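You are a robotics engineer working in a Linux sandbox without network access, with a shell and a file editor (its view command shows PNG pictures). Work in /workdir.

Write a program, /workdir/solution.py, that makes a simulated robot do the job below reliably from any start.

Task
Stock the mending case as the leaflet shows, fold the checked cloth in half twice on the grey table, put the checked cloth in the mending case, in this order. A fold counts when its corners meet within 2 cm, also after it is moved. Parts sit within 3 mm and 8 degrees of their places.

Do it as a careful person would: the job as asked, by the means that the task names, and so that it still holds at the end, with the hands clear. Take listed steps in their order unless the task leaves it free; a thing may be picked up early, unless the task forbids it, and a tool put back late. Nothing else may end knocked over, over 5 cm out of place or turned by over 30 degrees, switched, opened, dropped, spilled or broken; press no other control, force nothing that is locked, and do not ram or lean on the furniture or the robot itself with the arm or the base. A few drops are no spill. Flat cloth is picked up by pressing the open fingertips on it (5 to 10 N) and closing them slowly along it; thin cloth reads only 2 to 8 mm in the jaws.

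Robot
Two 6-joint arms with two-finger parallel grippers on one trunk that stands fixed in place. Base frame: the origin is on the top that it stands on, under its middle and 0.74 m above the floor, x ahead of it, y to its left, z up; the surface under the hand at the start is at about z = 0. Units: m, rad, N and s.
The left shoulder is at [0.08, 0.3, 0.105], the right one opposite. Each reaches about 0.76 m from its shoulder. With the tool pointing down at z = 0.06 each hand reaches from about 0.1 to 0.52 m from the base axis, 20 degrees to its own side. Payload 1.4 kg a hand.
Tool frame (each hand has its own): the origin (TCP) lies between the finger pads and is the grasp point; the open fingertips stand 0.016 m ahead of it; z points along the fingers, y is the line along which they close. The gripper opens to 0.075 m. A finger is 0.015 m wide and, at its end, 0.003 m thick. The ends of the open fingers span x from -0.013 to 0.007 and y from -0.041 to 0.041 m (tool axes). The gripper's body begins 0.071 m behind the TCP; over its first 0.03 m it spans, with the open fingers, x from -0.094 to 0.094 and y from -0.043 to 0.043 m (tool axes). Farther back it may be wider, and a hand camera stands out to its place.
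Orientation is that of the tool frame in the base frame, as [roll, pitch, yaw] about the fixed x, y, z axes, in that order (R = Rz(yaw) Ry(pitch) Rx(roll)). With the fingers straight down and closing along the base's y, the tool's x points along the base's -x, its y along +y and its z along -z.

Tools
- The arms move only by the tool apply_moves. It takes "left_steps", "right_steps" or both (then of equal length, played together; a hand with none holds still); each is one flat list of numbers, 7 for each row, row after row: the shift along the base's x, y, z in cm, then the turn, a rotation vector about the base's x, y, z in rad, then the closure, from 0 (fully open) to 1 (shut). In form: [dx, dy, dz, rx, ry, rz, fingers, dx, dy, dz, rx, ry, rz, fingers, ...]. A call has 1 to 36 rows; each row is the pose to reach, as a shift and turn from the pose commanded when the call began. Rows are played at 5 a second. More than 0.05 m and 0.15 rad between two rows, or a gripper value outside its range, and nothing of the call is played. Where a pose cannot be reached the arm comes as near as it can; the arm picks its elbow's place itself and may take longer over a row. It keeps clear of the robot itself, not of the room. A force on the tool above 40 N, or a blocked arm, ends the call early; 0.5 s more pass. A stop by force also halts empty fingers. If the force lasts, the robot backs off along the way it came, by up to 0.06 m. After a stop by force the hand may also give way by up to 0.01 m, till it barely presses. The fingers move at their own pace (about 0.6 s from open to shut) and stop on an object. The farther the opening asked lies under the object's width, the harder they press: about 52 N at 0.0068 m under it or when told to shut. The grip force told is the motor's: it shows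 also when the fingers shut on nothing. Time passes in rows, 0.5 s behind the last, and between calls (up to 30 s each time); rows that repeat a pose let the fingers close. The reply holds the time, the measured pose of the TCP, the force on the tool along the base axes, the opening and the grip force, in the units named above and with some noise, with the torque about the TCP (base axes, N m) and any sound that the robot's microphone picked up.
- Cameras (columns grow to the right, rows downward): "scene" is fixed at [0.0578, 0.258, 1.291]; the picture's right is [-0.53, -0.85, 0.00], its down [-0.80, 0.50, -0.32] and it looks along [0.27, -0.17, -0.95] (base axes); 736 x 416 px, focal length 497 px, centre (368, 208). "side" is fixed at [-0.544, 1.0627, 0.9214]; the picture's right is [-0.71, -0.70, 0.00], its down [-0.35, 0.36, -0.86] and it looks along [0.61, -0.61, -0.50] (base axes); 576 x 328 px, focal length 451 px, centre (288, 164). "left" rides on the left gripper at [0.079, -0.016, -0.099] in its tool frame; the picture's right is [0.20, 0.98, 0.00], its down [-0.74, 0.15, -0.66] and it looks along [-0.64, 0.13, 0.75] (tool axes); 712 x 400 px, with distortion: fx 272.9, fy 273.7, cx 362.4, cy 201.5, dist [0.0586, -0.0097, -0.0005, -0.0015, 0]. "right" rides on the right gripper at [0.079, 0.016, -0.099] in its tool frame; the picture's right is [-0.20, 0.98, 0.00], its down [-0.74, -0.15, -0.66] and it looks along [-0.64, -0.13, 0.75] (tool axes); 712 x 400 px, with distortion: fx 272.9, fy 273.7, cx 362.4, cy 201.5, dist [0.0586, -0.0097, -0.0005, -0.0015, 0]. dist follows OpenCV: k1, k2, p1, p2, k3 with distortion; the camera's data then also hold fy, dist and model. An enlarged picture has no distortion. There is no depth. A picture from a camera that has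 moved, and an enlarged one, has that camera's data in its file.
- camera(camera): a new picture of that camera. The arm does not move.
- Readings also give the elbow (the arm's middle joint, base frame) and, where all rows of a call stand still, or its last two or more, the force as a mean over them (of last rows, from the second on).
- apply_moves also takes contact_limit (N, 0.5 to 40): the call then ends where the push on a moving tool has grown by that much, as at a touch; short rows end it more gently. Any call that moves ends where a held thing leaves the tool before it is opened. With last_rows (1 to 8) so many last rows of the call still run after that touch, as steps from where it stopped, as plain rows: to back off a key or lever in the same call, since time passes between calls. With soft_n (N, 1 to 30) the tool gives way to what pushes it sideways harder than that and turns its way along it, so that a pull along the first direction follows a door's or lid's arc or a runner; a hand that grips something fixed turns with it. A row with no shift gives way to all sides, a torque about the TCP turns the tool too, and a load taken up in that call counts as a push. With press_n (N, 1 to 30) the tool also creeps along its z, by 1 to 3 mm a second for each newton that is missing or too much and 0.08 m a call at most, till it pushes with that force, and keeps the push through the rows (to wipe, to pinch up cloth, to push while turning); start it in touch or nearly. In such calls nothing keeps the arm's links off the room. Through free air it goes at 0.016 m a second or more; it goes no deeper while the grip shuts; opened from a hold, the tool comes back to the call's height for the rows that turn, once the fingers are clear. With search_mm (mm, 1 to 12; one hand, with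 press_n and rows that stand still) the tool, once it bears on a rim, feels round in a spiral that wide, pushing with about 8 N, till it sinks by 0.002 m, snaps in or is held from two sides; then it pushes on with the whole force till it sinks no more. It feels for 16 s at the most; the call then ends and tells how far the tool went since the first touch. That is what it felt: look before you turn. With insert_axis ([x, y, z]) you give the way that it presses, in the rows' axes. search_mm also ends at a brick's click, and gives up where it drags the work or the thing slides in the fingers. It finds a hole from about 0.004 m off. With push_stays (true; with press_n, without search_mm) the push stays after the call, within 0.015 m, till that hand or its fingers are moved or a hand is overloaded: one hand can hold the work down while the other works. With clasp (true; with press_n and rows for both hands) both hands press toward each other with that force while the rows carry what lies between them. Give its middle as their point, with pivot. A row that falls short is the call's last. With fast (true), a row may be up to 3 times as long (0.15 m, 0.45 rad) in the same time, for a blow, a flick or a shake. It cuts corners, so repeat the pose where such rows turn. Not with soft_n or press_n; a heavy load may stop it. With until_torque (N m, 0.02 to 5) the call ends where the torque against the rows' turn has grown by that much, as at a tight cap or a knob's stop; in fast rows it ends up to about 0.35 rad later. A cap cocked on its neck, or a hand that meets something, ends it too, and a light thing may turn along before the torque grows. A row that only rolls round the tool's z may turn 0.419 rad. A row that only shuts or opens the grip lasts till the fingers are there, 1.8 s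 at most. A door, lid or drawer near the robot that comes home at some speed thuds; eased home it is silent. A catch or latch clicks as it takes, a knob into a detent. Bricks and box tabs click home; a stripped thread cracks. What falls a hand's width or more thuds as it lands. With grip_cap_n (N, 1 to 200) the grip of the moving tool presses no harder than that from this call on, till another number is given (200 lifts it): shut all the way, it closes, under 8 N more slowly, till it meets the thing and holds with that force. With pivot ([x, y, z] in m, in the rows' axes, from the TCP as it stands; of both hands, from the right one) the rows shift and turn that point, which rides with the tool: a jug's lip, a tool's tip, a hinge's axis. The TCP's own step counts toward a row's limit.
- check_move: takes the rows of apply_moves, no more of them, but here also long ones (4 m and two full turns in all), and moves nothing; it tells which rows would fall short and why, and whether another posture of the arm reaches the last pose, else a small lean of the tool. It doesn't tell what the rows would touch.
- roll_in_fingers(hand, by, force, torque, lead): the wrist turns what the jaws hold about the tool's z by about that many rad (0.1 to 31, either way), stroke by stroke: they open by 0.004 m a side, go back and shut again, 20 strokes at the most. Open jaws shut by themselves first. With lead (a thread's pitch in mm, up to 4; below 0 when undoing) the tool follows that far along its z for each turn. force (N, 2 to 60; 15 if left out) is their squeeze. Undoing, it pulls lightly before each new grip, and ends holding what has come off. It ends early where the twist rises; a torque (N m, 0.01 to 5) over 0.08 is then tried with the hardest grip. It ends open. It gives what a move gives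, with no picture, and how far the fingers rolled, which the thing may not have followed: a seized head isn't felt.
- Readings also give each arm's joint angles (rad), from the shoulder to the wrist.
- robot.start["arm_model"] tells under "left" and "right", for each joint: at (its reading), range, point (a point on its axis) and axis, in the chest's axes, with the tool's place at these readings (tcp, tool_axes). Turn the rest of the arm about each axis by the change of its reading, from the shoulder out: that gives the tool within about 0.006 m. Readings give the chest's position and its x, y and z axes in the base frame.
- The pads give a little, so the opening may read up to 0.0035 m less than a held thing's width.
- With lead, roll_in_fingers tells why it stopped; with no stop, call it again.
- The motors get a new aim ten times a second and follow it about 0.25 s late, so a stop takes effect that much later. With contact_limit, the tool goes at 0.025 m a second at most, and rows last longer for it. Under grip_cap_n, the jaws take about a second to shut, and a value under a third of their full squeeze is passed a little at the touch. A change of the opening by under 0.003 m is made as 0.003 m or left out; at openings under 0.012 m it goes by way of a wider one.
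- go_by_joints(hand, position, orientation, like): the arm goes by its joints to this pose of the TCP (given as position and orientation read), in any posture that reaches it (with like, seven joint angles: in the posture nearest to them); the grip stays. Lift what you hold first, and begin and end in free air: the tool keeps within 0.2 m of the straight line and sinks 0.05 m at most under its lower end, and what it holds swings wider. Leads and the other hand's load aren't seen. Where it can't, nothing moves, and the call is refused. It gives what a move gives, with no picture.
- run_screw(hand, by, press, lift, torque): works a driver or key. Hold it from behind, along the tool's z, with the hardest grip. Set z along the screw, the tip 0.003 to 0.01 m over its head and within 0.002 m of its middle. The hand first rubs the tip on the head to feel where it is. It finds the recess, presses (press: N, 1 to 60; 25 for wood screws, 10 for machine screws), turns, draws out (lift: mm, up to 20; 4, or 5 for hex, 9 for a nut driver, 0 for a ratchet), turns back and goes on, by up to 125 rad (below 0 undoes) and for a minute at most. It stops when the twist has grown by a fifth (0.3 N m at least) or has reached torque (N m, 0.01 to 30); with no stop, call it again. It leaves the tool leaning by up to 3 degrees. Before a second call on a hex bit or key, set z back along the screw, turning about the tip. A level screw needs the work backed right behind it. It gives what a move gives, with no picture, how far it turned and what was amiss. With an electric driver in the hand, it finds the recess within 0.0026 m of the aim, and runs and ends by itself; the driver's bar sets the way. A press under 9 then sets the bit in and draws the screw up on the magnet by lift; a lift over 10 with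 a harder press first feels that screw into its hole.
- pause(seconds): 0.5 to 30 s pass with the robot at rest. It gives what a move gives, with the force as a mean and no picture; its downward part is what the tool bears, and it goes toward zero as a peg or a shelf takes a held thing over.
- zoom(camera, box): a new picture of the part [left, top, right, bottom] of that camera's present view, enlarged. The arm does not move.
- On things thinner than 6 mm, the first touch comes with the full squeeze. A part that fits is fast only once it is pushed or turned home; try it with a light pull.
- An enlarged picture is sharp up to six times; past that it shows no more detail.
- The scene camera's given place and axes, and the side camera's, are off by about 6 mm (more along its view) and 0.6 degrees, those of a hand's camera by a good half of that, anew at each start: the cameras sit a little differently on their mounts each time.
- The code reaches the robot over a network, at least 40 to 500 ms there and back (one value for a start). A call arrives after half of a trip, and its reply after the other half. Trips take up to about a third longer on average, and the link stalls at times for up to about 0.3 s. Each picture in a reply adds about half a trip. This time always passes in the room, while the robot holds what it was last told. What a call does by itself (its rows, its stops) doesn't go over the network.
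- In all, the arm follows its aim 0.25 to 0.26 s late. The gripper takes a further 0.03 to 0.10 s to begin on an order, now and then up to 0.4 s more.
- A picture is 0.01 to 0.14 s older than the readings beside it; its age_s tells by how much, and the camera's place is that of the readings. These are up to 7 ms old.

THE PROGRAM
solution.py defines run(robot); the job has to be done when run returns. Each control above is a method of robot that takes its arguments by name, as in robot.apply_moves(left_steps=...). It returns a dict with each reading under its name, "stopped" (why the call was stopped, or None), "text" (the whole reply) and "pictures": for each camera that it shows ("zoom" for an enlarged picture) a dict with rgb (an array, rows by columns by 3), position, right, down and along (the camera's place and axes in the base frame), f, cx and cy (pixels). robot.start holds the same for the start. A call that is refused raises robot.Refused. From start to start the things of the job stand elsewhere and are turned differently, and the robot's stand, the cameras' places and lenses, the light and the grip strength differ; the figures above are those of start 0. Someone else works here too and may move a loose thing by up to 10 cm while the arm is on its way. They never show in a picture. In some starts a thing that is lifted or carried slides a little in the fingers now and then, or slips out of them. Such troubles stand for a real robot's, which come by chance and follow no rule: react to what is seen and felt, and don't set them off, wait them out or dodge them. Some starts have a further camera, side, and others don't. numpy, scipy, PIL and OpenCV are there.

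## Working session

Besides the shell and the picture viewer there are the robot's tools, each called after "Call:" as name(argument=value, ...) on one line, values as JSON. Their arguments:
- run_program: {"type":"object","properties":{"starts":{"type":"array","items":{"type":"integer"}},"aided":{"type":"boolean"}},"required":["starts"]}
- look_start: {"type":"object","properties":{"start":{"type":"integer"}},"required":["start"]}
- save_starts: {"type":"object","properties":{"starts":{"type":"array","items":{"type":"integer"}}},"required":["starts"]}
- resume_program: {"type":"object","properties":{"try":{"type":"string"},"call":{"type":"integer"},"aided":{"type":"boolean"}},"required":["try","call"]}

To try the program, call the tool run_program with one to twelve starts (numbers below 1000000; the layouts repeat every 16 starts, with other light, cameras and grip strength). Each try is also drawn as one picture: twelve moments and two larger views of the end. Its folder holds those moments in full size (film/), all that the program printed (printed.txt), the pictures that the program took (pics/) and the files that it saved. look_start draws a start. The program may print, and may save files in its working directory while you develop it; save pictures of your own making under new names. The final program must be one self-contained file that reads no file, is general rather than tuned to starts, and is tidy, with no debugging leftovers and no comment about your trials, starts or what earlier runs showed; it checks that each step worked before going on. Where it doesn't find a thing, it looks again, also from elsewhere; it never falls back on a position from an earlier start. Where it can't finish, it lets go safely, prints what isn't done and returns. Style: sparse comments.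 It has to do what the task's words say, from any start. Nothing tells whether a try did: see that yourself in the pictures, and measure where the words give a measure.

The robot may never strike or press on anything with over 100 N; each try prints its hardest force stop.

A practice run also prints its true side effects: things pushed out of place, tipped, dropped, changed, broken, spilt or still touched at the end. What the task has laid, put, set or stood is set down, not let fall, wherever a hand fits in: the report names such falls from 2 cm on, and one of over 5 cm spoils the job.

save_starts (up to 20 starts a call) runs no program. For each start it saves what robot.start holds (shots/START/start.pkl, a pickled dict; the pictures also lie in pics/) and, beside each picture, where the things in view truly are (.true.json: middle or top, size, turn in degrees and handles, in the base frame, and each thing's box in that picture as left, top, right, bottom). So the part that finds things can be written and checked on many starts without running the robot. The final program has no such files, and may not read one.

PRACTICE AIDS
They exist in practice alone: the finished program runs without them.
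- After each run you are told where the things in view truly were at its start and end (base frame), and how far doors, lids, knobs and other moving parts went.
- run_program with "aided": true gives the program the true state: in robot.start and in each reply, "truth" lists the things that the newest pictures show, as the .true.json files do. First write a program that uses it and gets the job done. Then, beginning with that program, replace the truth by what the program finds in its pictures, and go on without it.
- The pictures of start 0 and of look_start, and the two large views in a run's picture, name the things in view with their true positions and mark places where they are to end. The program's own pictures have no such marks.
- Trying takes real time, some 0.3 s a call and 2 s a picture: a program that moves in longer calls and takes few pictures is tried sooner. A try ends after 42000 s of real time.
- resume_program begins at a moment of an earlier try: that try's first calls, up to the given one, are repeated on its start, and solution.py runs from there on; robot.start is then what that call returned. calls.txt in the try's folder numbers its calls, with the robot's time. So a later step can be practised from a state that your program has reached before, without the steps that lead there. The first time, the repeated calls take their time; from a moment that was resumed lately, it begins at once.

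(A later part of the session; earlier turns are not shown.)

```bash
cd /workdir && sed -n 262,292p src/5_robot.py && cat > e.py <<'E'
from ed import *
sub('7_cloth.py','''        self.arms, self.insets[right], self.splays[right], along = [right], 0, .2, self.onward
        for angle in T['fan']:
            self.onward = rot(angle * Z) @ along
''','''        right.stand_aside(self.corners[right] + grid(span(.12, .04), span(.12, .04), [0]))
        self.arms, self.corners[left], self.insets[left], self.splays[left], along = [left], self.corners[right], 0, .1, self.onward
        for angle in T['fan']:
            self.onward = rot(angle * Z) @ along
            left.travel(self.tool(left, -.07, .05))
''')
E
python3 e.py; echo 'VAR={n:dict(roll=2.4) for n in (2,9,13,29,45,61)}' > x/var.py; python3 bx.py x/var.py x/c19.py && python3 -u mock.py 0 13 2 9 2>&1 | grep -v "pinch'"
```

```text
    def effort(self, tools):
        return abs(backward(self.root, tools) - self.joints) @ [1, 1, .7, .5, .5, .3]

    def gets_to(self, tool):
        try:
            self.travel(tool)
        except Trouble:
            if self.halted:
                if self.held:
                    raise
                self.retake_aim()
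            return False
        return True

    def go_to_any(self, tools):
        if not any(map(self.gets_to, tools[:8])):
            raise Trouble(f'the {self.side} arm cannot get there')

    def stand_aside(self, points):
        """Leave the scene camera's sight of the points, and the room above them."""
        joints = np.array([[swing, *posture, 0, 0] for swing in span(1.8, .15) for posture in
                           ((-.5, .15, -.6), (-.9, .35, -.45), (-.3, -.3, -.7), (.1, .1, -.9))])
        tools = np.concatenate([[self.tool], forward(self.root, joints)])
        tools = tools[self.clearance(tools, held=self.held) > .03]
        eyes = place(self.rig.scene.frame), points.mean(0) + 9 * Z
        hidden = [sum(screened(points, eye, centres, radii + spare).mean() for eye, spare in zip(eyes, (.015, .08)))
                  for centres, radii in map(self.bulk, backward(self.root, tools))]
        tools = tools[np.argsort(np.array(hidden) + .002 * self.effort(tools))]
        if len(tools) and self.effort(tools[0]) > .01:
            self.go_to_any(tools)

2504 lines
== 0
16 27s  slide [0.3    0.1698 0.    ] -0.2 left right [0.33 0.34 0.29 0.29] [0.33 0.1  0.25 0.06] expect sheet [307. 174.] 0.02 [340. 340.] 0.93
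35 69s  TIGHT r ['fold', 'make', 'go', 'carry'] 4 [ 0.49 -0.02  0.03] own 209 range 0.43
67 151s  slide [0.285  0.1348 0.    ] -1.5708 left right [0.32 0.3  0.4  0.13] [0.32 0.06 0.16 0.13] expect sheet [288. 135.] -1.50 [166. 333.] 1.00
== 13
5 3s  TIGHT r ['go_to_any', 'gets_to', 'travel', 'follow'] -29 [ 0.15 -0.72  0.29] own 153 range 0.22
17 31s  slide [0.3    0.0743 0.    ] -0.2 left right [0.26 0.18 0.27 0.2 ] [ 0.26 -0.06  0.22 -0.03] expect sheet [303.  71.] 0.04 [340. 340.] 0.93
66 149s  slide [0.285  0.0393 0.    ] -1.5708 left right [0.32 0.21 0.4  0.04] [ 0.32 -0.03  0.16  0.04] expect sheet [288.  40.] -1.50 [166. 333.] 1.00
== 2
16 26s  slide [0.3    0.0378 0.    ] -0.2 left right [0.29 0.11 0.29 0.16] [ 0.29 -0.13  0.25 -0.07] expect sheet [302.  31.] 0.03 [340. 340.] 0.93
66 148s  slide [0.285  0.0028 0.    ] -1.5708 left right [0.32 0.17 0.4  0.  ] [ 0.32 -0.07  0.16  0.  ] expect sheet [288.   3.] -1.50 [166. 333.] 1.00
== 9
16 26s  slide [0.3    0.0552 0.    ] -0.2 left right [0.29 0.14 0.27 0.18] [ 0.29 -0.1   0.22 -0.05] expect sheet [306.  51.] 0.02 [340. 340.] 0.93
64 143s  TIGHT l ['fold', 'arrange', 'slide', 'carry'] 130 [ 0.46 -0.05  0.1 ] own 93 range 0.0
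65 145s  slide [0.285  0.0202 0.    ] -1.5708 left right [0.32 0.19 0.4  0.02] [ 0.32 -0.05  0.16  0.02] expect sheet [288.  21.] -1.50 [166. 333.] 1.00
66 145s  TIGHT l ['go_to_any', 'gets_to', 'travel', 'follow'] 98 [0.55 0.12 0.2 ] own 94 range 0.02
```

Call:
run_program(starts=[2,9,13,29,45,61,0,6,77,93,109,125], aided=true)

```text
start 2: the program ran to its end; ended at 269 s after 174 calls; force stops 0; side effects: none; picture: runs/143_start2/film.png
truly, at the start (base frame, m): cotton spool middle [0.306, -0.59, 0.017], turned 42.0 degrees; cotton spool middle [0.118, -0.582, 0.017], turned -128.0 degrees; cotton spool middle [0.396, -0.587, 0.017], turned -150.0 degrees; cotton spool middle [-0.015, -0.398, 0.017], turned 23.0 degrees; cotton spool middle [0.114, -0.524, 0.017], turned 66.0 degrees; pin pot middle [0.403, -0.642, 0.013], turned 72.0 degrees; thimble middle [0.24, -0.616, 0.011], turned 137.0 degrees; needle tube middle [0.537, -0.478, 0.031], turned -17.0 degrees; tape measure middle [0.127, -0.659, 0.008], turned 171.0 degrees; checked cloth middle [0.277, -0.04, 0.001], its own corners [[0.059, 0.07, 0.002], [0.166, -0.246, 0.001], [0.483, -0.146, 0.001], [0.377, 0.17, 0.001]], 100% lying open; grey table top [0.298, -0.17, 0.0], turned -90.0 degrees; mending case top [0.391, -0.392, 0.005], turned -90.0 degrees; mending case middle [0.348, -0.392, 0.017], turned -90.0 degrees; mending kit leaflet middle [0.613, -0.023, 0.143], turned -88.0 degrees
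truly, at the end (base frame, m): cotton spool middle [0.306, -0.59, 0.017], turned 42.0 degrees; cotton spool middle [0.118, -0.582, 0.017], turned -128.0 degrees; cotton spool middle [0.396, -0.587, 0.017], turned -150.0 degrees; cotton spool middle [-0.015, -0.398, 0.017], turned 23.0 degrees; cotton spool middle [0.114, -0.524, 0.017], turned 66.0 degrees; pin pot middle [0.403, -0.642, 0.013], turned 72.0 degrees; thimble middle [0.24, -0.616, 0.011], turned 137.0 degrees; needle tube middle [0.537, -0.478, 0.031], turned -17.0 degrees; tape measure middle [0.127, -0.659, 0.008], turned 171.0 degrees; checked cloth middle [0.353, 0.006, 0.007], its own corners [[0.287, -0.079, 0.014], [0.283, -0.082, 0.001], [0.278, -0.08, 0.001], [0.292, -0.08, 0.011]], 27% lying open; grey table top [0.298, -0.17, 0.0], turned -90.0 degrees; mending case top [0.391, -0.392, 0.005], turned -90.0 degrees; mending case middle [0.348, -0.392, 0.017], turned -90.0 degrees; mending kit leaflet middle [0.613, -0.023, 0.143], turned -88.0 degrees

start 9: the program ran to its end; ended at 317 s after 174 calls; force stops 0; side effects: none; picture: runs/143_start9/film.png
truly, at the start (base frame, m): cotton spool middle [0.367, -0.557, 0.017], turned -92.0 degrees; cotton spool middle [0.422, -0.606, 0.017], turned 103.0 degrees; cotton spool middle [0.454, -0.67, 0.017], turned 170.0 degrees; cotton spool middle [0.14, -0.508, 0.017], turned 2.0 degrees; cotton spool middle [0.188, -0.489, 0.017], turned 12.0 degrees; pin pot middle [0.661, -0.443, 0.013], turned 84.0 degrees; thimble middle [0.395, -0.515, 0.011], turned 91.0 degrees; needle tube middle [0.45, -0.559, 0.031], turned -173.0 degrees; tape measure middle [0.298, -0.525, 0.008], turned -175.0 degrees; checked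 cloth middle [0.336, 0.042, 0.001], its own corners [[0.105, 0.118, 0.002], [0.256, -0.179, 0.001], [0.555, -0.034, 0.001], [0.404, 0.264, 0.001]], 100% lying open; grey table top [0.348, -0.12, 0.0], turned -90.0 degrees; mending case top [0.441, -0.342, 0.005], turned -90.0 degrees; mending kit leaflet middle [0.66, 0.069, 0.143], turned -92.0 degrees; mending case middle [0.398, -0.342, 0.017], turned -90.0 degrees
truly, at the end (base frame, m): cotton spool middle [0.367, -0.557, 0.017], turned -92.0 degrees; cotton spool middle [0.422, -0.606, 0.017], turned 103.0 degrees; cotton spool middle [0.454, -0.67, 0.017], turned 170.0 degrees; cotton spool middle [0.14, -0.508, 0.017], turned 2.0 degrees; cotton spool middle [0.188, -0.489, 0.017], turned 12.0 degrees; pin pot middle [0.661, -0.443, 0.013], turned 84.0 degrees; thimble middle [0.395, -0.515, 0.011], turned 91.0 degrees; needle tube middle [0.45, -0.559, 0.031], turned -173.0 degrees; tape measure middle [0.298, -0.525, 0.008], turned -175.0 degrees; checked cloth middle [0.357, 0.043, 0.007], its own corners [[0.311, -0.036, 0.013], [0.29, -0.042, 0.001], [0.286, -0.044, 0.002], [0.284, -0.043, 0.019]], 27% lying open; grey table top [0.348, -0.12, 0.0], turned -90.0 degrees; mending case top [0.441, -0.342, 0.005], turned -90.0 degrees; mending case middle [0.398, -0.342, 0.017], turned -90.0 degrees; mending kit leaflet middle [0.66, 0.069, 0.143], turned -92.0 degrees

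start 13: the program ran to its end; ended at 299 s after 180 calls; force stops 0; side effects: none; picture: runs/143_start13/film.png
truly, at the start (base frame, m): cotton spool middle [0.056, -0.473, 0.017], turned -27.0 degrees; cotton spool middle [0.288, -0.62, 0.017], turned 107.0 degrees; cotton spool middle [0.468, -0.498, 0.017], turned 150.0 degrees; cotton spool middle [0.14, -0.47, 0.017], turned 128.0 degrees; cotton spool middle [0.198, -0.545, 0.017], turned -156.0 degrees; pin pot middle [0.396, -0.567, 0.013], turned 113.0 degrees; thimble middle [0.585, -0.343, 0.011], turned 150.0 degrees; needle tube middle [0.487, -0.581, 0.031], turned -117.0 degrees; tape measure middle [0.256, -0.475, 0.008], turned 70.0 degrees; checked cloth middle [0.334, 0.066, 0.001], its own corners [[0.168, 0.244, 0.002], [0.159, -0.089, 0.001], [0.491, -0.105, 0.001], [0.5, 0.229, 0.001]], 100% lying open; grey table top [0.298, -0.07, 0.0], turned -90.0 degrees; mending case top [0.391, -0.292, 0.005], turned -90.0 degrees; mending kit leaflet middle [0.613, 0.055, 0.143], turned -87.0 degrees
truly, at the end (base frame, m): cotton spool middle [0.056, -0.473, 0.017], turned -27.0 degrees; cotton spool middle [0.288, -0.62, 0.017], turned 107.0 degrees; cotton spool middle [0.468, -0.498, 0.017], turned 150.0 degrees; cotton spool middle [0.198, -0.545, 0.017], turned -156.0 degrees; pin pot middle [0.396, -0.567, 0.013], turned 113.0 degrees; thimble middle [0.585, -0.343, 0.011], turned 150.0 degrees; needle tube middle [0.487, -0.581, 0.031], turned -117.0 degrees; tape measure middle [0.256, -0.475, 0.008], turned 70.0 degrees; checked cloth middle [0.337, 0.094, 0.005], its own corners [[0.267, 0.009, 0.01], [0.258, 0.011, 0.001], [0.251, 0.016, 0.001],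 [0.261, 0.016, 0.007]], 27% lying open; grey table top [0.298, -0.07, 0.0], turned -90.0 degrees; mending case top [0.391, -0.292, 0.005], turned -90.0 degrees; mending case middle [0.348, -0.292, 0.017], turned -90.0 degrees; mending kit leaflet middle [0.613, 0.055, 0.143], turned -87.0 degrees

start 29: the program ran to its end; ended at 285 s after 176 calls; force stops 0; side effects: none; picture: runs/143_start29/film.png
truly, at the start (base frame, m): cotton spool middle [0.056, -0.473, 0.017], turned -27.0 degrees; cotton spool middle [0.288, -0.62, 0.017], turned 107.0 degrees; cotton spool middle [0.468, -0.498, 0.017], turned 150.0 degrees; cotton spool middle [0.14, -0.47, 0.017], turned 128.0 degrees; cotton spool middle [0.198, -0.545, 0.017], turned -156.0 degrees; pin pot middle [0.396, -0.567, 0.013], turned 113.0 degrees; thimble middle [0.585, -0.343, 0.011], turned 150.0 degrees; needle tube middle [0.487, -0.581, 0.031], turned -117.0 degrees; tape measure middle [0.256, -0.475, 0.008], turned 70.0 degrees; checked cloth middle [0.334, 0.066, 0.001], its own corners [[0.168, 0.244, 0.002], [0.159, -0.089, 0.001], [0.491, -0.105, 0.001], [0.5, 0.229, 0.001]], 100% lying open; grey table top [0.298, -0.07, 0.0], turned -90.0 degrees; mending case top [0.391, -0.292, 0.005], turned -90.0 degrees; mending kit leaflet middle [0.613, 0.055, 0.143], turned -87.0 degrees
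truly, at the end (base frame, m): cotton spool middle [0.056, -0.473, 0.017], turned -27.0 degrees; cotton spool middle [0.288, -0.62, 0.017], turned 107.0 degrees; cotton spool middle [0.468, -0.498, 0.017], turned 150.0 degrees; cotton spool middle [0.14, -0.47, 0.017], turned 128.0 degrees; cotton spool middle [0.198, -0.545, 0.017], turned -156.0 degrees; pin pot middle [0.396, -0.567, 0.013], turned 113.0 degrees; thimble middle [0.585, -0.343, 0.011], turned 150.0 degrees; needle tube middle [0.487, -0.581, 0.031], turned -117.0 degrees; tape measure middle [0.256, -0.475, 0.008], turned 70.0 degrees; checked cloth middle [0.349, 0.069, 0.006], its own corners [[0.286, -0.02, 0.013], [0.285, -0.021, 0.001], [0.28, -0.019, 0.002], [0.289, -0.021, 0.011]], 27% lying open; grey table top [0.298, -0.07, 0.0], turned -90.0 degrees; mending case top [0.391, -0.292, 0.005], turned -90.0 degrees; mending case middle [0.348, -0.292, 0.017], turned -90.0 degrees; mending kit leaflet middle [0.613, 0.055, 0.143], turned -87.0 degrees

start 45: the program ran to its end; ended at 289 s after 180 calls; force stops 0; side effects: none; picture: runs/143_start45/film.png
truly, at the start (base frame, m): cotton spool middle [0.056, -0.473, 0.017], turned -27.0 degrees; cotton spool middle [0.288, -0.62, 0.017], turned 107.0 degrees; cotton spool middle [0.468, -0.498, 0.017], turned 150.0 degrees; cotton spool middle [0.14, -0.47, 0.017], turned 128.0 degrees; cotton spool middle [0.198, -0.545, 0.017], turned -156.0 degrees; pin pot middle [0.396, -0.567, 0.013], turned 113.0 degrees; thimble middle [0.585, -0.343, 0.011], turned 150.0 degrees; needle tube middle [0.487, -0.581, 0.031], turned -117.0 degrees; tape measure middle [0.256, -0.475, 0.008], turned 70.0 degrees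; checked cloth middle [0.334, 0.066, 0.001], its own corners [[0.168, 0.244, 0.002], [0.159, -0.089, 0.001], [0.491, -0.105, 0.001], [0.5, 0.229, 0.001]], 100% lying open; grey table top [0.298, -0.07, 0.0], turned -90.0 degrees; mending case top [0.391, -0.292, 0.005], turned -90.0 degrees; mending kit leaflet middle [0.613, 0.055, 0.143], turned -87.0 degrees
truly, at the end (base frame, m): cotton spool middle [0.056, -0.473, 0.017], turned -27.0 degrees; cotton spool middle [0.288, -0.62, 0.017], turned 107.0 degrees; cotton spool middle [0.468, -0.498, 0.017], turned 150.0 degrees; pin pot middle [0.396, -0.567, 0.013], turned 113.0 degrees; thimble middle [0.585, -0.343, 0.011], turned 150.0 degrees; needle tube middle [0.487, -0.581, 0.031], turned -117.0 degrees; tape measure middle [0.256, -0.475, 0.008], turned 70.0 degrees; checked cloth middle [0.364, 0.073, 0.005], its own corners [[0.292, -0.022, 0.01], [0.302, -0.013, 0.001], [0.291, -0.009, 0.002], [0.297, -0.019, 0.008]], 27% lying open; grey table top [0.298, -0.07, 0.0], turned -90.0 degrees; mending case top [0.391, -0.292, 0.005], turned -90.0 degrees; mending case middle [0.348, -0.292, 0.017], turned -90.0 degrees; mending kit leaflet middle [0.613, 0.055, 0.143], turned -87.0 degrees

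start 61: the program ran to its end; ended at 290 s after 179 calls; force stops 0; side effects: none; picture: runs/143_start61/film.png
truly, at the start (base frame, m): cotton spool middle [0.056, -0.473, 0.017], turned -27.0 degrees; cotton spool middle [0.288, -0.62, 0.017], turned 107.0 degrees; cotton spool middle [0.468, -0.498, 0.017], turned 150.0 degrees; cotton spool middle [0.14, -0.47, 0.017], turned 128.0 degrees; cotton spool middle [0.198, -0.545, 0.017], turned -156.0 degrees; pin pot middle [0.396, -0.567, 0.013], turned 113.0 degrees; thimble middle [0.585, -0.343, 0.011], turned 150.0 degrees; needle tube middle [0.487, -0.581, 0.031], turned -117.0 degrees; tape measure middle [0.256, -0.475, 0.008], turned 70.0 degrees; checked cloth middle [0.334, 0.066, 0.001], its own corners [[0.168, 0.244, 0.002], [0.159, -0.089, 0.001], [0.491, -0.105, 0.001], [0.5, 0.229, 0.001]], 100% lying open; grey table top [0.298, -0.07, 0.0], turned -90.0 degrees; mending case top [0.391, -0.292, 0.005], turned -90.0 degrees; mending kit leaflet middle [0.613, 0.055, 0.143], turned -87.0 degrees
truly, at the end (base frame, m): cotton spool middle [0.056, -0.473, 0.017], turned -27.0 degrees; cotton spool middle [0.288, -0.62, 0.017], turned 107.0 degrees; cotton spool middle [0.468, -0.498, 0.017], turned 150.0 degrees; cotton spool middle [0.14, -0.47, 0.017], turned 128.0 degrees; cotton spool middle [0.198, -0.545, 0.017], turned -156.0 degrees; pin pot middle [0.396, -0.567, 0.013], turned 113.0 degrees; thimble middle [0.585, -0.343, 0.011], turned 150.0 degrees; needle tube middle [0.487, -0.581, 0.031], turned -117.0 degrees; tape measure middle [0.256, -0.475, 0.008], turned 70.0 degrees; checked cloth middle [0.365, 0.075, 0.005], its own corners [[0.308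, -0.014, 0.014], [0.29, -0.01, 0.001], [0.286, -0.008, 0.002], [0.295, -0.009, 0.011]], 27% lying open; grey table top [0.298, -0.07, 0.0], turned -90.0 degrees; mending case top [0.391, -0.292, 0.005], turned -90.0 degrees; mending case middle [0.348, -0.292, 0.017], turned -90.0 degrees; mending kit leaflet middle [0.613, 0.055, 0.143], turned -87.0 degrees

start 0: the program ran to its end; ended at 431 s after 215 calls; force stops 0; side effects: none; picture: runs/143_start0/film.png
truly, at the start (base frame, m): cotton spool middle [0.608, -0.289, 0.017], turned -85.0 degrees; cotton spool middle [0.57, -0.341, 0.017], turned -99.0 degrees; cotton spool middle [0.171, -0.197, 0.017], turned 55.0 degrees; cotton spool middle [0.337, -0.315, 0.017], turned 88.0 degrees; cotton spool middle [0.617, -0.213, 0.017], turned -111.0 degrees; pin pot middle [0.293, -0.381, 0.013], turned 149.0 degrees; thimble middle [0.333, -0.47, 0.011], turned -112.0 degrees; needle tube middle [0.398, -0.299, 0.031], turned 33.0 degrees; tape measure middle [0.475, -0.467, 0.008], turned -158.0 degrees; checked cloth middle [0.386, 0.232, 0.001], its own corners [[0.227, 0.417, 0.002], [0.205, 0.084, 0.001], [0.536, 0.055, 0.001], [0.559, 0.388, 0.001]], 100% lying open; grey table top [0.348, 0.08, 0.0], turned -90.0 degrees; mending case top [0.441, -0.142, 0.005], turned -90.0 degrees; mending case middle [0.398, -0.142, 0.017], turned -90.0 degrees; mending kit leaflet middle [0.647, 0.203, 0.143], turned -90.0 degrees
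truly, at the end (base frame, m): cotton spool middle [0.608, -0.289, 0.017], turned -85.0 degrees; cotton spool middle [0.57, -0.341, 0.017], turned -99.0 degrees; cotton spool middle [0.171, -0.197, 0.017], turned 55.0 degrees; cotton spool middle [0.337, -0.315, 0.017], turned 88.0 degrees; cotton spool middle [0.617, -0.213, 0.017], turned -111.0 degrees; pin pot middle [0.293, -0.381, 0.013], turned 149.0 degrees; needle tube middle [0.398, -0.299, 0.031], turned 33.0 degrees; tape measure middle [0.475, -0.467, 0.008], turned -158.0 degrees; checked cloth middle [0.34, 0.161, 0.005], its own corners [[0.281, 0.067, 0.009], [0.277, 0.071, 0.001], [0.272, 0.075, 0.002], [0.268, 0.07, 0.007]], 27% lying open; grey table top [0.348, 0.08, 0.0], turned -90.0 degrees; mending case top [0.441, -0.142, 0.005], turned -90.0 degrees; mending case middle [0.398, -0.142, 0.017], turned -90.0 degrees

start 6: the program ran to its end; ended at 339 s after 226 calls; force stops 0; side effects: none; picture: runs/143_start6/film.png
truly, at the start (base frame, m): cotton spool middle [0.381, -0.362, 0.017], turned -148.0 degrees; cotton spool middle [0.199, -0.219, 0.017], turned 176.0 degrees; cotton spool middle [0.358, -0.48, 0.017], turned -150.0 degrees; cotton spool middle [0.137, -0.377, 0.017], turned 28.0 degrees; cotton spool middle [0.444, -0.449, 0.017], turned 179.0 degrees; pin pot middle [0.237, -0.303, 0.013], turned 19.0 degrees; thimble middle [0.129, -0.243, 0.011], turned -41.0 degrees; needle tube middle [0.496, -0.3, 0.031], turned -67.0 degrees; tape measure middle [0.555, -0.318, 0.008], turned -37.0 degrees; checked cloth middle [0.4, 0.235, 0.001], its own corners [[0.222, 0.401, 0.002], [0.237, 0.067, 0.001], [0.569, 0.076, 0.001], [0.554, 0.409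, 0.001]], 100% lying open; grey table top [0.348, 0.08, 0.0], turned -90.0 degrees; mending case top [0.441, -0.142, 0.005], turned -90.0 degrees; mending case middle [0.398, -0.142, 0.017], turned -90.0 degrees; mending kit leaflet middle [0.666, 0.253, 0.143], turned -89.0 degrees
truly, at the end (base frame, m): cotton spool middle [0.381, -0.362, 0.017], turned -148.0 degrees; cotton spool middle [0.199, -0.219, 0.017], turned 176.0 degrees; cotton spool middle [0.358, -0.48, 0.017], turned -150.0 degrees; cotton spool middle [0.137, -0.377, 0.017], turned 28.0 degrees; pin pot middle [0.237, -0.303, 0.013], turned 19.0 degrees; thimble middle [0.129, -0.243, 0.011], turned -41.0 degrees; needle tube middle [0.496, -0.3, 0.031], turned -67.0 degrees; tape measure middle [0.555, -0.318, 0.008], turned -37.0 degrees; checked cloth middle [0.347, 0.168, 0.006], its own corners [[0.307, 0.078, 0.013], [0.279, 0.081, 0.001], [0.273, 0.084, 0.001], [0.27, 0.083, 0.011]], 27% lying open; grey table top [0.348, 0.08, 0.0], turned -90.0 degrees; mending case top [0.441, -0.142, 0.005], turned -90.0 degrees; mending case middle [0.398, -0.142, 0.017], turned -90.0 degrees

start 77: the program ran to its end; ended at 274 s after 178 calls; force stops 0; side effects: none; picture: runs/143_start77/film.png
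truly, at the start (base frame, m): cotton spool middle [0.056, -0.473, 0.017], turned -27.0 degrees; cotton spool middle [0.288, -0.62, 0.017], turned 107.0 degrees; cotton spool middle [0.468, -0.498, 0.017], turned 150.0 degrees; cotton spool middle [0.14, -0.47, 0.017], turned 128.0 degrees; cotton spool middle [0.198, -0.545, 0.017], turned -156.0 degrees; pin pot middle [0.396, -0.567, 0.013], turned 113.0 degrees; thimble middle [0.585, -0.343, 0.011], turned 150.0 degrees; needle tube middle [0.487, -0.581, 0.031], turned -117.0 degrees; tape measure middle [0.256, -0.475, 0.008], turned 70.0 degrees; checked cloth middle [0.334, 0.066, 0.001], its own corners [[0.168, 0.244, 0.002], [0.159, -0.089, 0.001], [0.491, -0.105, 0.001], [0.5, 0.229, 0.001]], 100% lying open; grey table top [0.298, -0.07, 0.0], turned -90.0 degrees; mending case top [0.391, -0.292, 0.005], turned -90.0 degrees; mending kit leaflet middle [0.613, 0.055, 0.143], turned -87.0 degrees
truly, at the end (base frame, m): cotton spool middle [0.056, -0.473, 0.017], turned -27.0 degrees; cotton spool middle [0.288, -0.62, 0.017], turned 107.0 degrees; cotton spool middle [0.468, -0.498, 0.017], turned 150.0 degrees; cotton spool middle [0.198, -0.545, 0.017], turned -156.0 degrees; pin pot middle [0.396, -0.567, 0.013], turned 113.0 degrees; thimble middle [0.585, -0.343, 0.011], turned 150.0 degrees; needle tube middle [0.487, -0.581, 0.031], turned -117.0 degrees; tape measure middle [0.256, -0.475, 0.008], turned 70.0 degrees; checked cloth middle [0.337, 0.071, 0.006], its own corners [[0.265, -0.006, 0.013], [0.271, -0.019, 0.001], [0.264, -0.019, 0.002], [0.265, -0.014, 0.015]], 27% lying open; grey table top [0.298, -0.07, 0.0], turned -90.0 degrees; mending case top [0.391, -0.292, 0.005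], turned -90.0 degrees; mending case middle [0.348, -0.292, 0.017], turned -90.0 degrees; mending kit leaflet middle [0.613, 0.055, 0.143], turned -87.0 degrees

start 93: the program ran to its end; ended at 283 s after 182 calls; force stops 0; side effects: none; picture: runs/143_start93/film.png
truly, at the start (base frame, m): cotton spool middle [0.056, -0.473, 0.017], turned -27.0 degrees; cotton spool middle [0.288, -0.62, 0.017], turned 107.0 degrees; cotton spool middle [0.468, -0.498, 0.017], turned 150.0 degrees; cotton spool middle [0.14, -0.47, 0.017], turned 128.0 degrees; cotton spool middle [0.198, -0.545, 0.017], turned -156.0 degrees; pin pot middle [0.396, -0.567, 0.013], turned 113.0 degrees; thimble middle [0.585, -0.343, 0.011], turned 150.0 degrees; needle tube middle [0.487, -0.581, 0.031], turned -117.0 degrees; tape measure middle [0.256, -0.475, 0.008], turned 70.0 degrees; checked cloth middle [0.334, 0.066, 0.001], its own corners [[0.168, 0.244, 0.002], [0.159, -0.089, 0.001], [0.491, -0.105, 0.001], [0.5, 0.229, 0.001]], 100% lying open; grey table top [0.298, -0.07, 0.0], turned -90.0 degrees; mending case top [0.391, -0.292, 0.005], turned -90.0 degrees; mending kit leaflet middle [0.613, 0.055, 0.143], turned -87.0 degrees
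truly, at the end (base frame, m): cotton spool middle [0.056, -0.473, 0.017], turned -27.0 degrees; cotton spool middle [0.288, -0.62, 0.017], turned 107.0 degrees; cotton spool middle [0.468, -0.498, 0.017], turned 150.0 degrees; cotton spool middle [0.14, -0.47, 0.017], turned 128.0 degrees; cotton spool middle [0.198, -0.545, 0.017], turned -156.0 degrees; pin pot middle [0.396, -0.567, 0.013], turned 113.0 degrees; thimble middle [0.585, -0.343, 0.011], turned 150.0 degrees; needle tube middle [0.487, -0.581, 0.031], turned -117.0 degrees; tape measure middle [0.256, -0.475, 0.008], turned 70.0 degrees; checked cloth middle [0.344, 0.078, 0.005], its own corners [[0.27, -0.007, 0.012], [0.276, -0.005, 0.001], [0.269, -0.008, 0.002], [0.268, -0.008, 0.011]], 27% lying open; grey table top [0.298, -0.07, 0.0], turned -90.0 degrees; mending case top [0.391, -0.292, 0.005], turned -90.0 degrees; mending case middle [0.348, -0.292, 0.017], turned -90.0 degrees; mending kit leaflet middle [0.613, 0.055, 0.143], turned -87.0 degrees

start 109: the program ran to its end; ended at 275 s after 177 calls; force stops 0; side effects: none; picture: runs/143_start109/film.png
truly, at the start (base frame, m): cotton spool middle [0.056, -0.473, 0.017], turned -27.0 degrees; cotton spool middle [0.288, -0.62, 0.017], turned 107.0 degrees; cotton spool middle [0.468, -0.498, 0.017], turned 150.0 degrees; cotton spool middle [0.14, -0.47, 0.017], turned 128.0 degrees; cotton spool middle [0.198, -0.545, 0.017], turned -156.0 degrees; pin pot middle [0.396, -0.567, 0.013], turned 113.0 degrees; thimble middle [0.585, -0.343, 0.011], turned 150.0 degrees; needle tube middle [0.487, -0.581, 0.031], turned -117.0 degrees; tape measure middle [0.256, -0.475, 0.008], turned 70.0 degrees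; checked cloth middle [0.334, 0.066, 0.001], its own corners [[0.168, 0.244, 0.002], [0.159, -0.089, 0.001], [0.491, -0.105, 0.001], [0.5, 0.229, 0.001]], 100% lying open; grey table top [0.298, -0.07, 0.0], turned -90.0 degrees; mending case top [0.391, -0.292, 0.005], turned -90.0 degrees; mending kit leaflet middle [0.613, 0.055, 0.143], turned -87.0 degrees
truly, at the end (base frame, m): cotton spool middle [0.056, -0.473, 0.017], turned -27.0 degrees; cotton spool middle [0.288, -0.62, 0.017], turned 107.0 degrees; cotton spool middle [0.468, -0.498, 0.017], turned 150.0 degrees; cotton spool middle [0.14, -0.47, 0.017], turned 128.0 degrees; cotton spool middle [0.198, -0.545, 0.017], turned -156.0 degrees; pin pot middle [0.396, -0.567, 0.013], turned 113.0 degrees; thimble middle [0.585, -0.343, 0.011], turned 150.0 degrees; needle tube middle [0.487, -0.581, 0.031], turned -117.0 degrees; tape measure middle [0.256, -0.475, 0.008], turned 70.0 degrees; checked cloth middle [0.338, 0.062, 0.005], its own corners [[0.256, -0.011, 0.017], [0.262, -0.016, 0.001], [0.255, -0.018, 0.002], [0.255, -0.014, 0.011]], 28% lying open; grey table top [0.298, -0.07, 0.0], turned -90.0 degrees; mending case top [0.391, -0.292, 0.005], turned -90.0 degrees; mending case middle [0.348, -0.292, 0.017], turned -90.0 degrees; mending kit leaflet middle [0.613, 0.055, 0.143], turned -87.0 degrees

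start 125: the program ran to its end; ended at 271 s after 179 calls; force stops 0; side effects: none; picture: runs/143_start125/film.png
truly, at the start (base frame, m): cotton spool middle [0.056, -0.473, 0.017], turned -27.0 degrees; cotton spool middle [0.288, -0.62, 0.017], turned 107.0 degrees; cotton spool middle [0.468, -0.498, 0.017], turned 150.0 degrees; cotton spool middle [0.14, -0.47, 0.017], turned 128.0 degrees; cotton spool middle [0.198, -0.545, 0.017], turned -156.0 degrees; pin pot middle [0.396, -0.567, 0.013], turned 113.0 degrees; thimble middle [0.585, -0.343, 0.011], turned 150.0 degrees; needle tube middle [0.487, -0.581, 0.031], turned -117.0 degrees; tape measure middle [0.256, -0.475, 0.008], turned 70.0 degrees; checked cloth middle [0.334, 0.066, 0.001], its own corners [[0.168, 0.244, 0.002], [0.159, -0.089, 0.001], [0.491, -0.105, 0.001], [0.5, 0.229, 0.001]], 100% lying open; grey table top [0.298, -0.07, 0.0], turned -90.0 degrees; mending case top [0.391, -0.292, 0.005], turned -90.0 degrees; mending kit leaflet middle [0.613, 0.055, 0.143], turned -87.0 degrees; mending case middle [0.348, -0.292, 0.017], turned -90.0 degrees
truly, at the end (base frame, m): cotton spool middle [0.056, -0.473, 0.017], turned -27.0 degrees; cotton spool middle [0.288, -0.62, 0.017], turned 107.0 degrees; cotton spool middle [0.468, -0.498, 0.017], turned 150.0 degrees; cotton spool middle [0.14, -0.47, 0.017], turned 128.0 degrees; cotton spool middle [0.198, -0.545, 0.017], turned -156.0 degrees; pin pot middle [0.396, -0.567, 0.013], turned 113.0 degrees; thimble middle [0.585, -0.343, 0.011], turned 150.0 degrees; needle tube middle [0.487, -0.581, 0.031], turned -117.0 degrees; tape measure middle [0.256, -0.475, 0.008], turned 70.0 degrees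; checked cloth middle [0.314, 0.058, 0.006], its own corners [[0.239, -0.001, 0.035], [0.241, -0.018, 0.001], [0.231, -0.018, 0.002], [0.229, 0.012, 0.021]], 27% lying open; grey table top [0.298, -0.07, 0.0], turned -90.0 degrees; mending case top [0.391, -0.292, 0.005], turned -90.0 degrees; mending case middle [0.348, -0.292, 0.017], turned -90.0 degrees; mending kit leaflet middle [0.613, 0.055, 0.143], turned -87.0 degrees
```

```bash
cd /workdir; python3 f4.py 143; python3 f6.py 143; cat t68.py; grep -h TROUBLE runs/143*/log.txt | cut -c1-200
```

```text
143 0 r-57,18 r-42,8 [3:-13,3,-2 2:-9,8,-7 1:-4,4,-8]M13 [3:-13,3,-2 2:-9,8,-7 1:-4,4,-8]M13
143 109 r-60,13 r-49,6 [3:-1,-3,-6 2:-1,-7,-15 1:6,-5,-16]M17 [3:-1,-3,-6 2:-1,-7,-15 1:6,-5,-16]M17
143 125 r-68,20 r-58,15 [3:-10,13,-14 2:-8,-17,-33 1:2,-17,-34]M38 [3:-10,13,-14 2:-8,-17,-33 1:2,-17,-34]M38
143 13 r-55,13 r-40,7 [3:-6,7,-3 2:-16,7,-9 1:-9,2,-9]M19 [3:-6,7,-3 2:-16,7,-9 1:-9,2,-9]M19
143 2 r-54,4 r-47,2 [3:5,-1,-3 2:-9,-1,-13 1:-4,-3,-13]M17 [3:5,-1,-3 2:-9,-1,-13 1:-4,-3,-13]M17
143 29 r-54,7 r-45,5 [3:3,-1,-2 2:-6,1,-11 1:-1,-1,-12]M12 [3:3,-1,-2 2:-6,1,-11 1:-1,-1,-12]M12
143 45 r-54,13 r-38,5 [3:5,3,-2 2:-1,13,-8 1:10,9,-9]M16 [3:5,3,-2 2:-1,13,-8 1:10,9,-9]M16
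143 6 r-54,False r-46,False [3:-37,5,-2 2:-34,6,-12 1:-28,3,-12]M37 [3:-37,5,-2 2:-34,6,-12 1:-28,3,-12]M37
143 61 r-58,12 r-42,4 [3:-13,5,-3 2:-22,6,-12 1:-18,4,-13]M25 [3:-13,5,-3 2:-22,6,-12 1:-18,4,-13]M25
143 77 r-53,18 r-37,6 [3:0,-8,2 2:-1,-13,-11 1:6,-13,-12]M18 [3:0,-8,2 2:-1,-13,-11 1:6,-13,-12]M18
143 9 r-55,6 r-46,3 [3:-27,-7,6 2:-25,-8,-11 1:-21,-6,-12]M28 [3:-27,-7,6 2:-25,-8,-11 1:-21,-6,-12]M28
143 93 r-52,25 r-36,11 [3:-2,-1,-1 2:-1,-1,-10 1:6,2,-11]M13 [3:-2,-1,-1 2:-1,-1,-10 1:6,2,-11]M13
143 0 pr 17,-21,-1/4,-21,1 sh 3,-7,11/6,-9,25 do -3,-6,9/-7,-6,22 | 22,19,21/18,19,34 25,16,25/10,10,35 11,4,19/-7,0,5 7,-6,7/-7,-2,5 6,-6,7/-6,-3,5
143 109 pr 19,-25,-1/8,-28,0 sh 5,-20,12/4,-23,21 do -2,-19,12/-6,-21,19 | 35,16,26/31,14,33 44,9,20/30,16,34 8,12,19/-2,5,10 -1,6,15/-3,4,9 -2,6,15/-3,3,9
143 125 pr 15,-25,-2/2,-27,-1 sh 9,-23,4/12,-23,9 do 5,-26,-1/6,-26,8 | 37,8,13/38,8,22 42,12,26/44,9,24 14,16,32/25,13,33 -6,17,23/-4,18,19 3,17,33/-7,30,19
143 13 pr 17,-25,-2/4,-23,0 sh 3,-11,7/4,-15,16 do -5,-10,5/-11,-12,10 | 36,14,17/30,12,22 44,5,26/29,5,27 14,1,9/7,3,7 12,-1,7/7,2,6 12,-4,9/6,2,6
143 2 pr 11,-28,-4/-1,-31,-3 sh 14,-24,-4/7,-27,18 do 6,-28,9/-13,-31,13 | 48,9,22/29,6,26 49,16,33/24,6,26 12,9,25/11,1,10 8,5,18/12,1,11 6,2,13/11,1,10
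143 29 pr 16,-26,-2/1,-28,-1 sh 5,-24,6/7,-25,17 do 0,-26,7/-12,-26,14 | 32,7,21/20,7,28 18,6,28/17,4,27 9,4,15/6,1,12 4,1,11/6,0,10 3,0,11/6,-1,9
143 45 pr 16,-26,-1/2,-28,0 sh 14,-27,-1/12,-27,16 do 9,-25,11/-9,-27,14 | 33,0,25/15,-1,28 20,2,35/7,-4,24 4,-2,24/1,-5,14 -2,-10,11/0,-6,8 -4,-11,8/0,-8,6
143 6 pr 19,-22,-1/5,-21,1 sh 4,-13,8/5,-14,25 do 1,-16,4/-7,-7,23 | 38,9,19/30,18,38 37,2,17/23,5,39 32,-3,14/-2,3,12 31,-3,12/-6,1,9 31,-5,12/-6,0,10
143 61 pr 16,-24,-1/4,-23,1 sh 5,-16,11/5,-15,25 do -3,-18,9/-17,-14,16 | 29,11,24/15,15,31 25,-1,15/12,2,24 23,-2,10/6,1,12 21,-5,10/6,0,9 20,-5,12/7,0,9
143 77 pr 17,-23,0/4,-26,1 sh 2,-14,15/2,-19,21 do -4,-14,13/-8,-19,19 | 19,13,27/15,8,33 8,15,28/8,7,31 0,14,14/-1,8,18 -2,13,10/-2,6,13 -2,13,11/-2,5,13
143 9 pr 17,-23,-1/7,-24,1 sh 1,-21,1/3,-21,6 do 9,-22,2/-5,-24,7 | 47,8,12/33,6,17 32,10,17/17,13,30 28,10,18/3,5,12 23,9,11/1,4,20 23,7,11/-4,0,17
143 93 pr 15,-25,-1/2,-31,-1 sh 3,-13,10/11,-27,14 do -3,-11,9/-6,-25,18 | 14,23,22/11,9,31 7,10,25/5,5,28 1,6,12/-3,2,15 -1,2,10/-3,0,10 -2,0,10/-4,-1,9
from devlib import *
import re,os
rows=[]
for d in sorted(os.listdir('runs')):
    if not re.match(sys.argv[1],d): continue
    V=runviews(d); tcase=truecase(int(d.split('start')[1])%16)
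    cor=lambda m:apply(m['case']@inverse(tcase),[c for c in m['truth'] if 'own_corners' in c][0]['own_corners'])
    I=[i for i,m in enumerate(V) if m['camera']=='right' and 'track_lying_end' in m['who']][:1]+[i for i,m in enumerate(V) if m['camera']=='right' and 'dev_step' in m['who']]+[i for i,m in enumerate(V) if m['camera']=='right' and 'leave' in m['who']][1:2]
    ims=[]
    for i in I:
        m=V[i]; v=load(m); C=cor(m); uv=v.project(C); c=(uv[[0,3]].mean(0)); s=v.scale(C[0])*.1
        M=np.array([[220/s,0,95-c[0]*220/s],[0,220/s,110-c[1]*220/s]]); im=cv2.warpAffine(bgr(v),M,(220,170),flags=cv2.INTER_CUBIC); im=cv2.convertScaleAbs(im,alpha=1.5)
        for k,col in ((0,(0,0,255)),(3,(0,255,255)),(1,(0,255,0))): dots(im,M@np.r_[uv[k],1],col,2)
        cv2.putText(im,d[9:]+' z%.0f,%.0f'%(C[0,2]*1000,C[3,2]*1000),(3,12),0,.45,(0,255,255),1); ims.append(im)
    rows.append(np.hstack(ims))
if len(rows)%2: rows.append(0*rows[0])
cv2.imwrite('v/a.png',np.vstack([np.hstack(rows[i:i+2]) for i in range(0,len(rows),2)]))
```

```bash
cd /workdir
cat > t69.py <<'E'
from devlib import *
import re,os
rows=[]
for d in sorted(os.listdir('runs')):
    if not re.fullmatch(sys.argv[1],d): continue
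    V=runviews(d); tcase=truecase(int(d.split('start')[1])%16)
    cor=lambda m:apply(m['case']@inverse(tcase),[c for c in m['truth'] if 'own_corners' in c][0]['own_corners'])
    I=[i for i,m in enumerate(V) if m['camera']=='right' and 'dev_step' in m['who']]+[i for i,m in enumerate(V) if m['camera']=='right' and 'leave' in m['who']][1:2]+[i for i,m in enumerate(V) if m['camera']=='left' and 'leave' in m['who']][-1:]+[len(V)-1]
    ims=[]
    for i in I:
        m=V[i]; v=load(m); C=cor(m); uv=v.project(C); c=(uv[[0,3]].mean(0)); s=v.scale(C[0])*.12; W=280
        M=np.array([[W/s,0,W/2-c[0]*W/s],[0,W/s,130-c[1]*W/s]]); im=cv2.warpAffine(bgr(v),M,(W,230),flags=cv2.INTER_CUBIC); im=cv2.convertScaleAbs(im,alpha=1.3)
        for k,col in ((0,(0,0,255)),(3,(0,255,255)),(1,(0,255,0))): dots(im,M@np.r_[uv[k],1],col,2)
        cv2.putText(im,d[9:]+' z%.0f,%.0f'%(C[0,2]*1000,C[3,2]*1000),(3,12),0,.45,(0,255,255),1); ims.append(im)
    rows.append(np.hstack(ims))
cv2.imwrite('v/a.png',np.vstack(rows))
E
python3 t69.py '143_start(6|61|9|125|29)'
```

```text
(no output)
```

View /workdir/v/a.png

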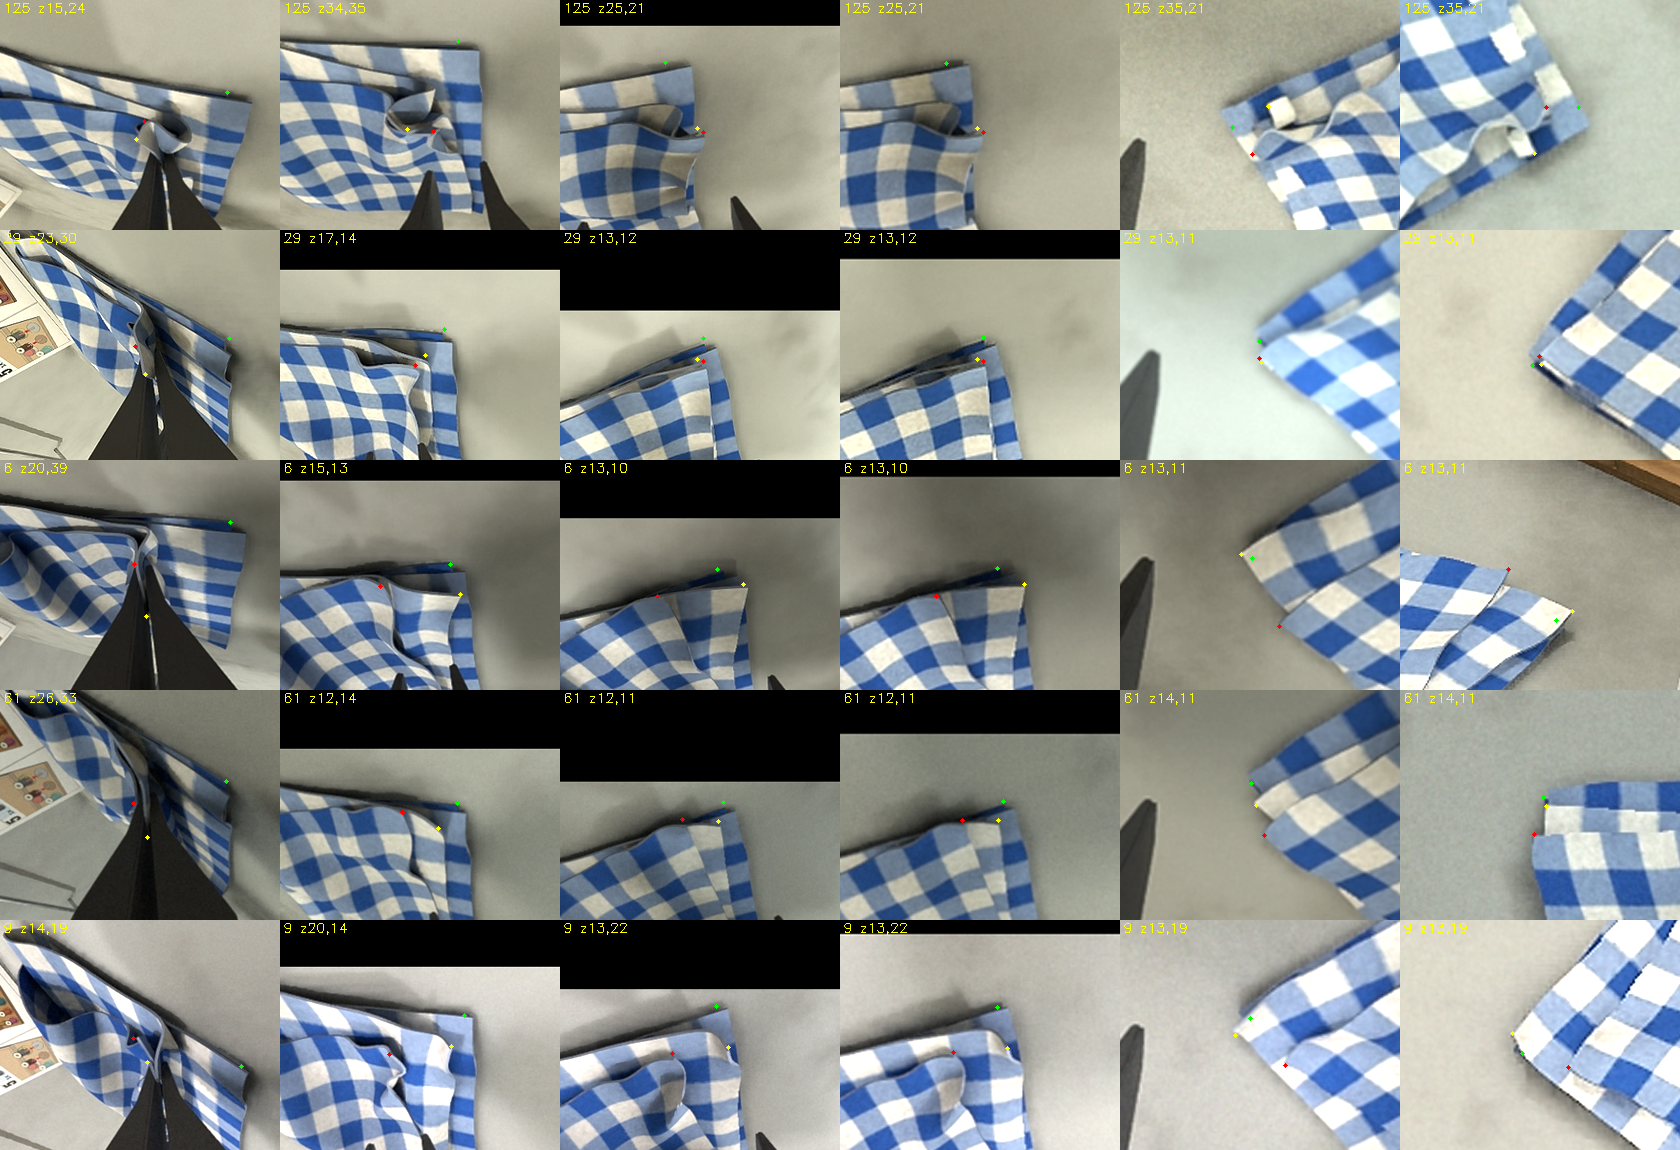

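```bash
cd /workdir && for r in runs/143*; do echo $r $(grep GAP $r/log.txt | tail -1 | cut -d' ' -f4-) $(grep held $r/log.txt | tail -1 | cut -d' ' -f4-); done
cat > t70.py <<'E'
from devlib import *
import re,os
rows=[]
for d in sorted(os.listdir('runs')):
    if not re.fullmatch(sys.argv[1],d): continue
    V=runviews(d); tcase=truecase(int(d.split('start')[1])%16)
    cor=lambda m:apply(m['case']@inverse(tcase),[c for c in m['truth'] if 'own_corners' in c][0]['own_corners'])
    I=[i for i,m in enumerate(V) if m['camera']=='right' and 'track_lying_end' in m['who']][:1]+[i for i,m in enumerate(V) if m['camera']=='right' and 'dev_step' in m['who']][:2]+[i for i,m in enumerate(V) if m['camera']=='scene' and 'dev_step' in m['who']][1:2]+[len(V)-1]
    ims=[]
    for i in I:
        m=V[i]; v=load(m); C=cor(m); uv=v.project(C); sc=m['camera']=='scene'; c=v.project(C[1]+[.08,.08,0]) if sc else (uv[[0,3]].mean(0)); s=v.scale(C[0])*(.3 if sc else .1); W=340
        M=np.array([[W/s,0,W/2+40*(not sc)-c[0]*W/s],[0,W/s,140-c[1]*W/s]]); im=cv2.warpAffine(bgr(v),M,(W,280),flags=cv2.INTER_CUBIC); im=cv2.convertScaleAbs(im,alpha=1.2)
        for k,col in ((0,(0,0,255)),(3,(0,255,255)),(1,(0,255,0))): dots(im,M@np.r_[uv[k],1],col,2)
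        cv2.putText(im,d[9:]+' z%.0f,%.0f'%(C[0,2]*1000,C[3,2]*1000),(3,12),0,.45,(0,255,255),1); ims.append(im)
    rows.append(np.hstack(ims))
cv2.imwrite('v/a.png',np.vstack(rows))
E
python3 t70.py '143_start(6|61|0|93)'
```

```text
runs/143_start0 GAP 3.4 3.1 held r0:2,-0,5 r3:-4,-1,-7 gaps 3.1 2.9
runs/143_start109 GAP 3.0 3.0 held r0:11,-2,-3 r3:8,0,-11 gaps 3.0 3.0
runs/143_start125 GAP 2.2 3.3 held r0:24,-3,7 r3:21,-7,1 gaps 2.2 3.3
runs/143_start13 GAP 3.6 1.8 held r0:6,-1,6 r3:6,-1,-3 gaps 3.6 1.8
runs/143_start2 GAP 2.5 3.1 held r0:25,-10,4 r3:19,1,-13 gaps 2.5 3.1
runs/143_start29 GAP 2.5 3.2 held r0:20,-5,-1 r3:14,-2,-12 gaps 2.5 3.2
runs/143_start45 GAP 2.9 3.4 held r0:22,-15,5 r3:16,-5,-10 gaps 2.9 3.4
runs/143_start6 GAP 3.2 2.5 held r0:14,-2,4 r3:-4,-1,-9 gaps 3.0 2.5
runs/143_start61 GAP 3.3 2.1 held r0:12,-5,0 r3:1,-1,-11 gaps 3.3 1.8
runs/143_start77 GAP 2.2 3.2 held r0:6,-1,-3 r3:7,1,-10 gaps 1.9 2.9
runs/143_start9 GAP 2.6 3.2 held r0:22,-5,12 r3:17,-1,-1 gaps 2.6 2.9
runs/143_start93 GAP 2.3 2.7 held r0:6,0,3 r3:16,-2,-11 gaps 2.3 2.7
```

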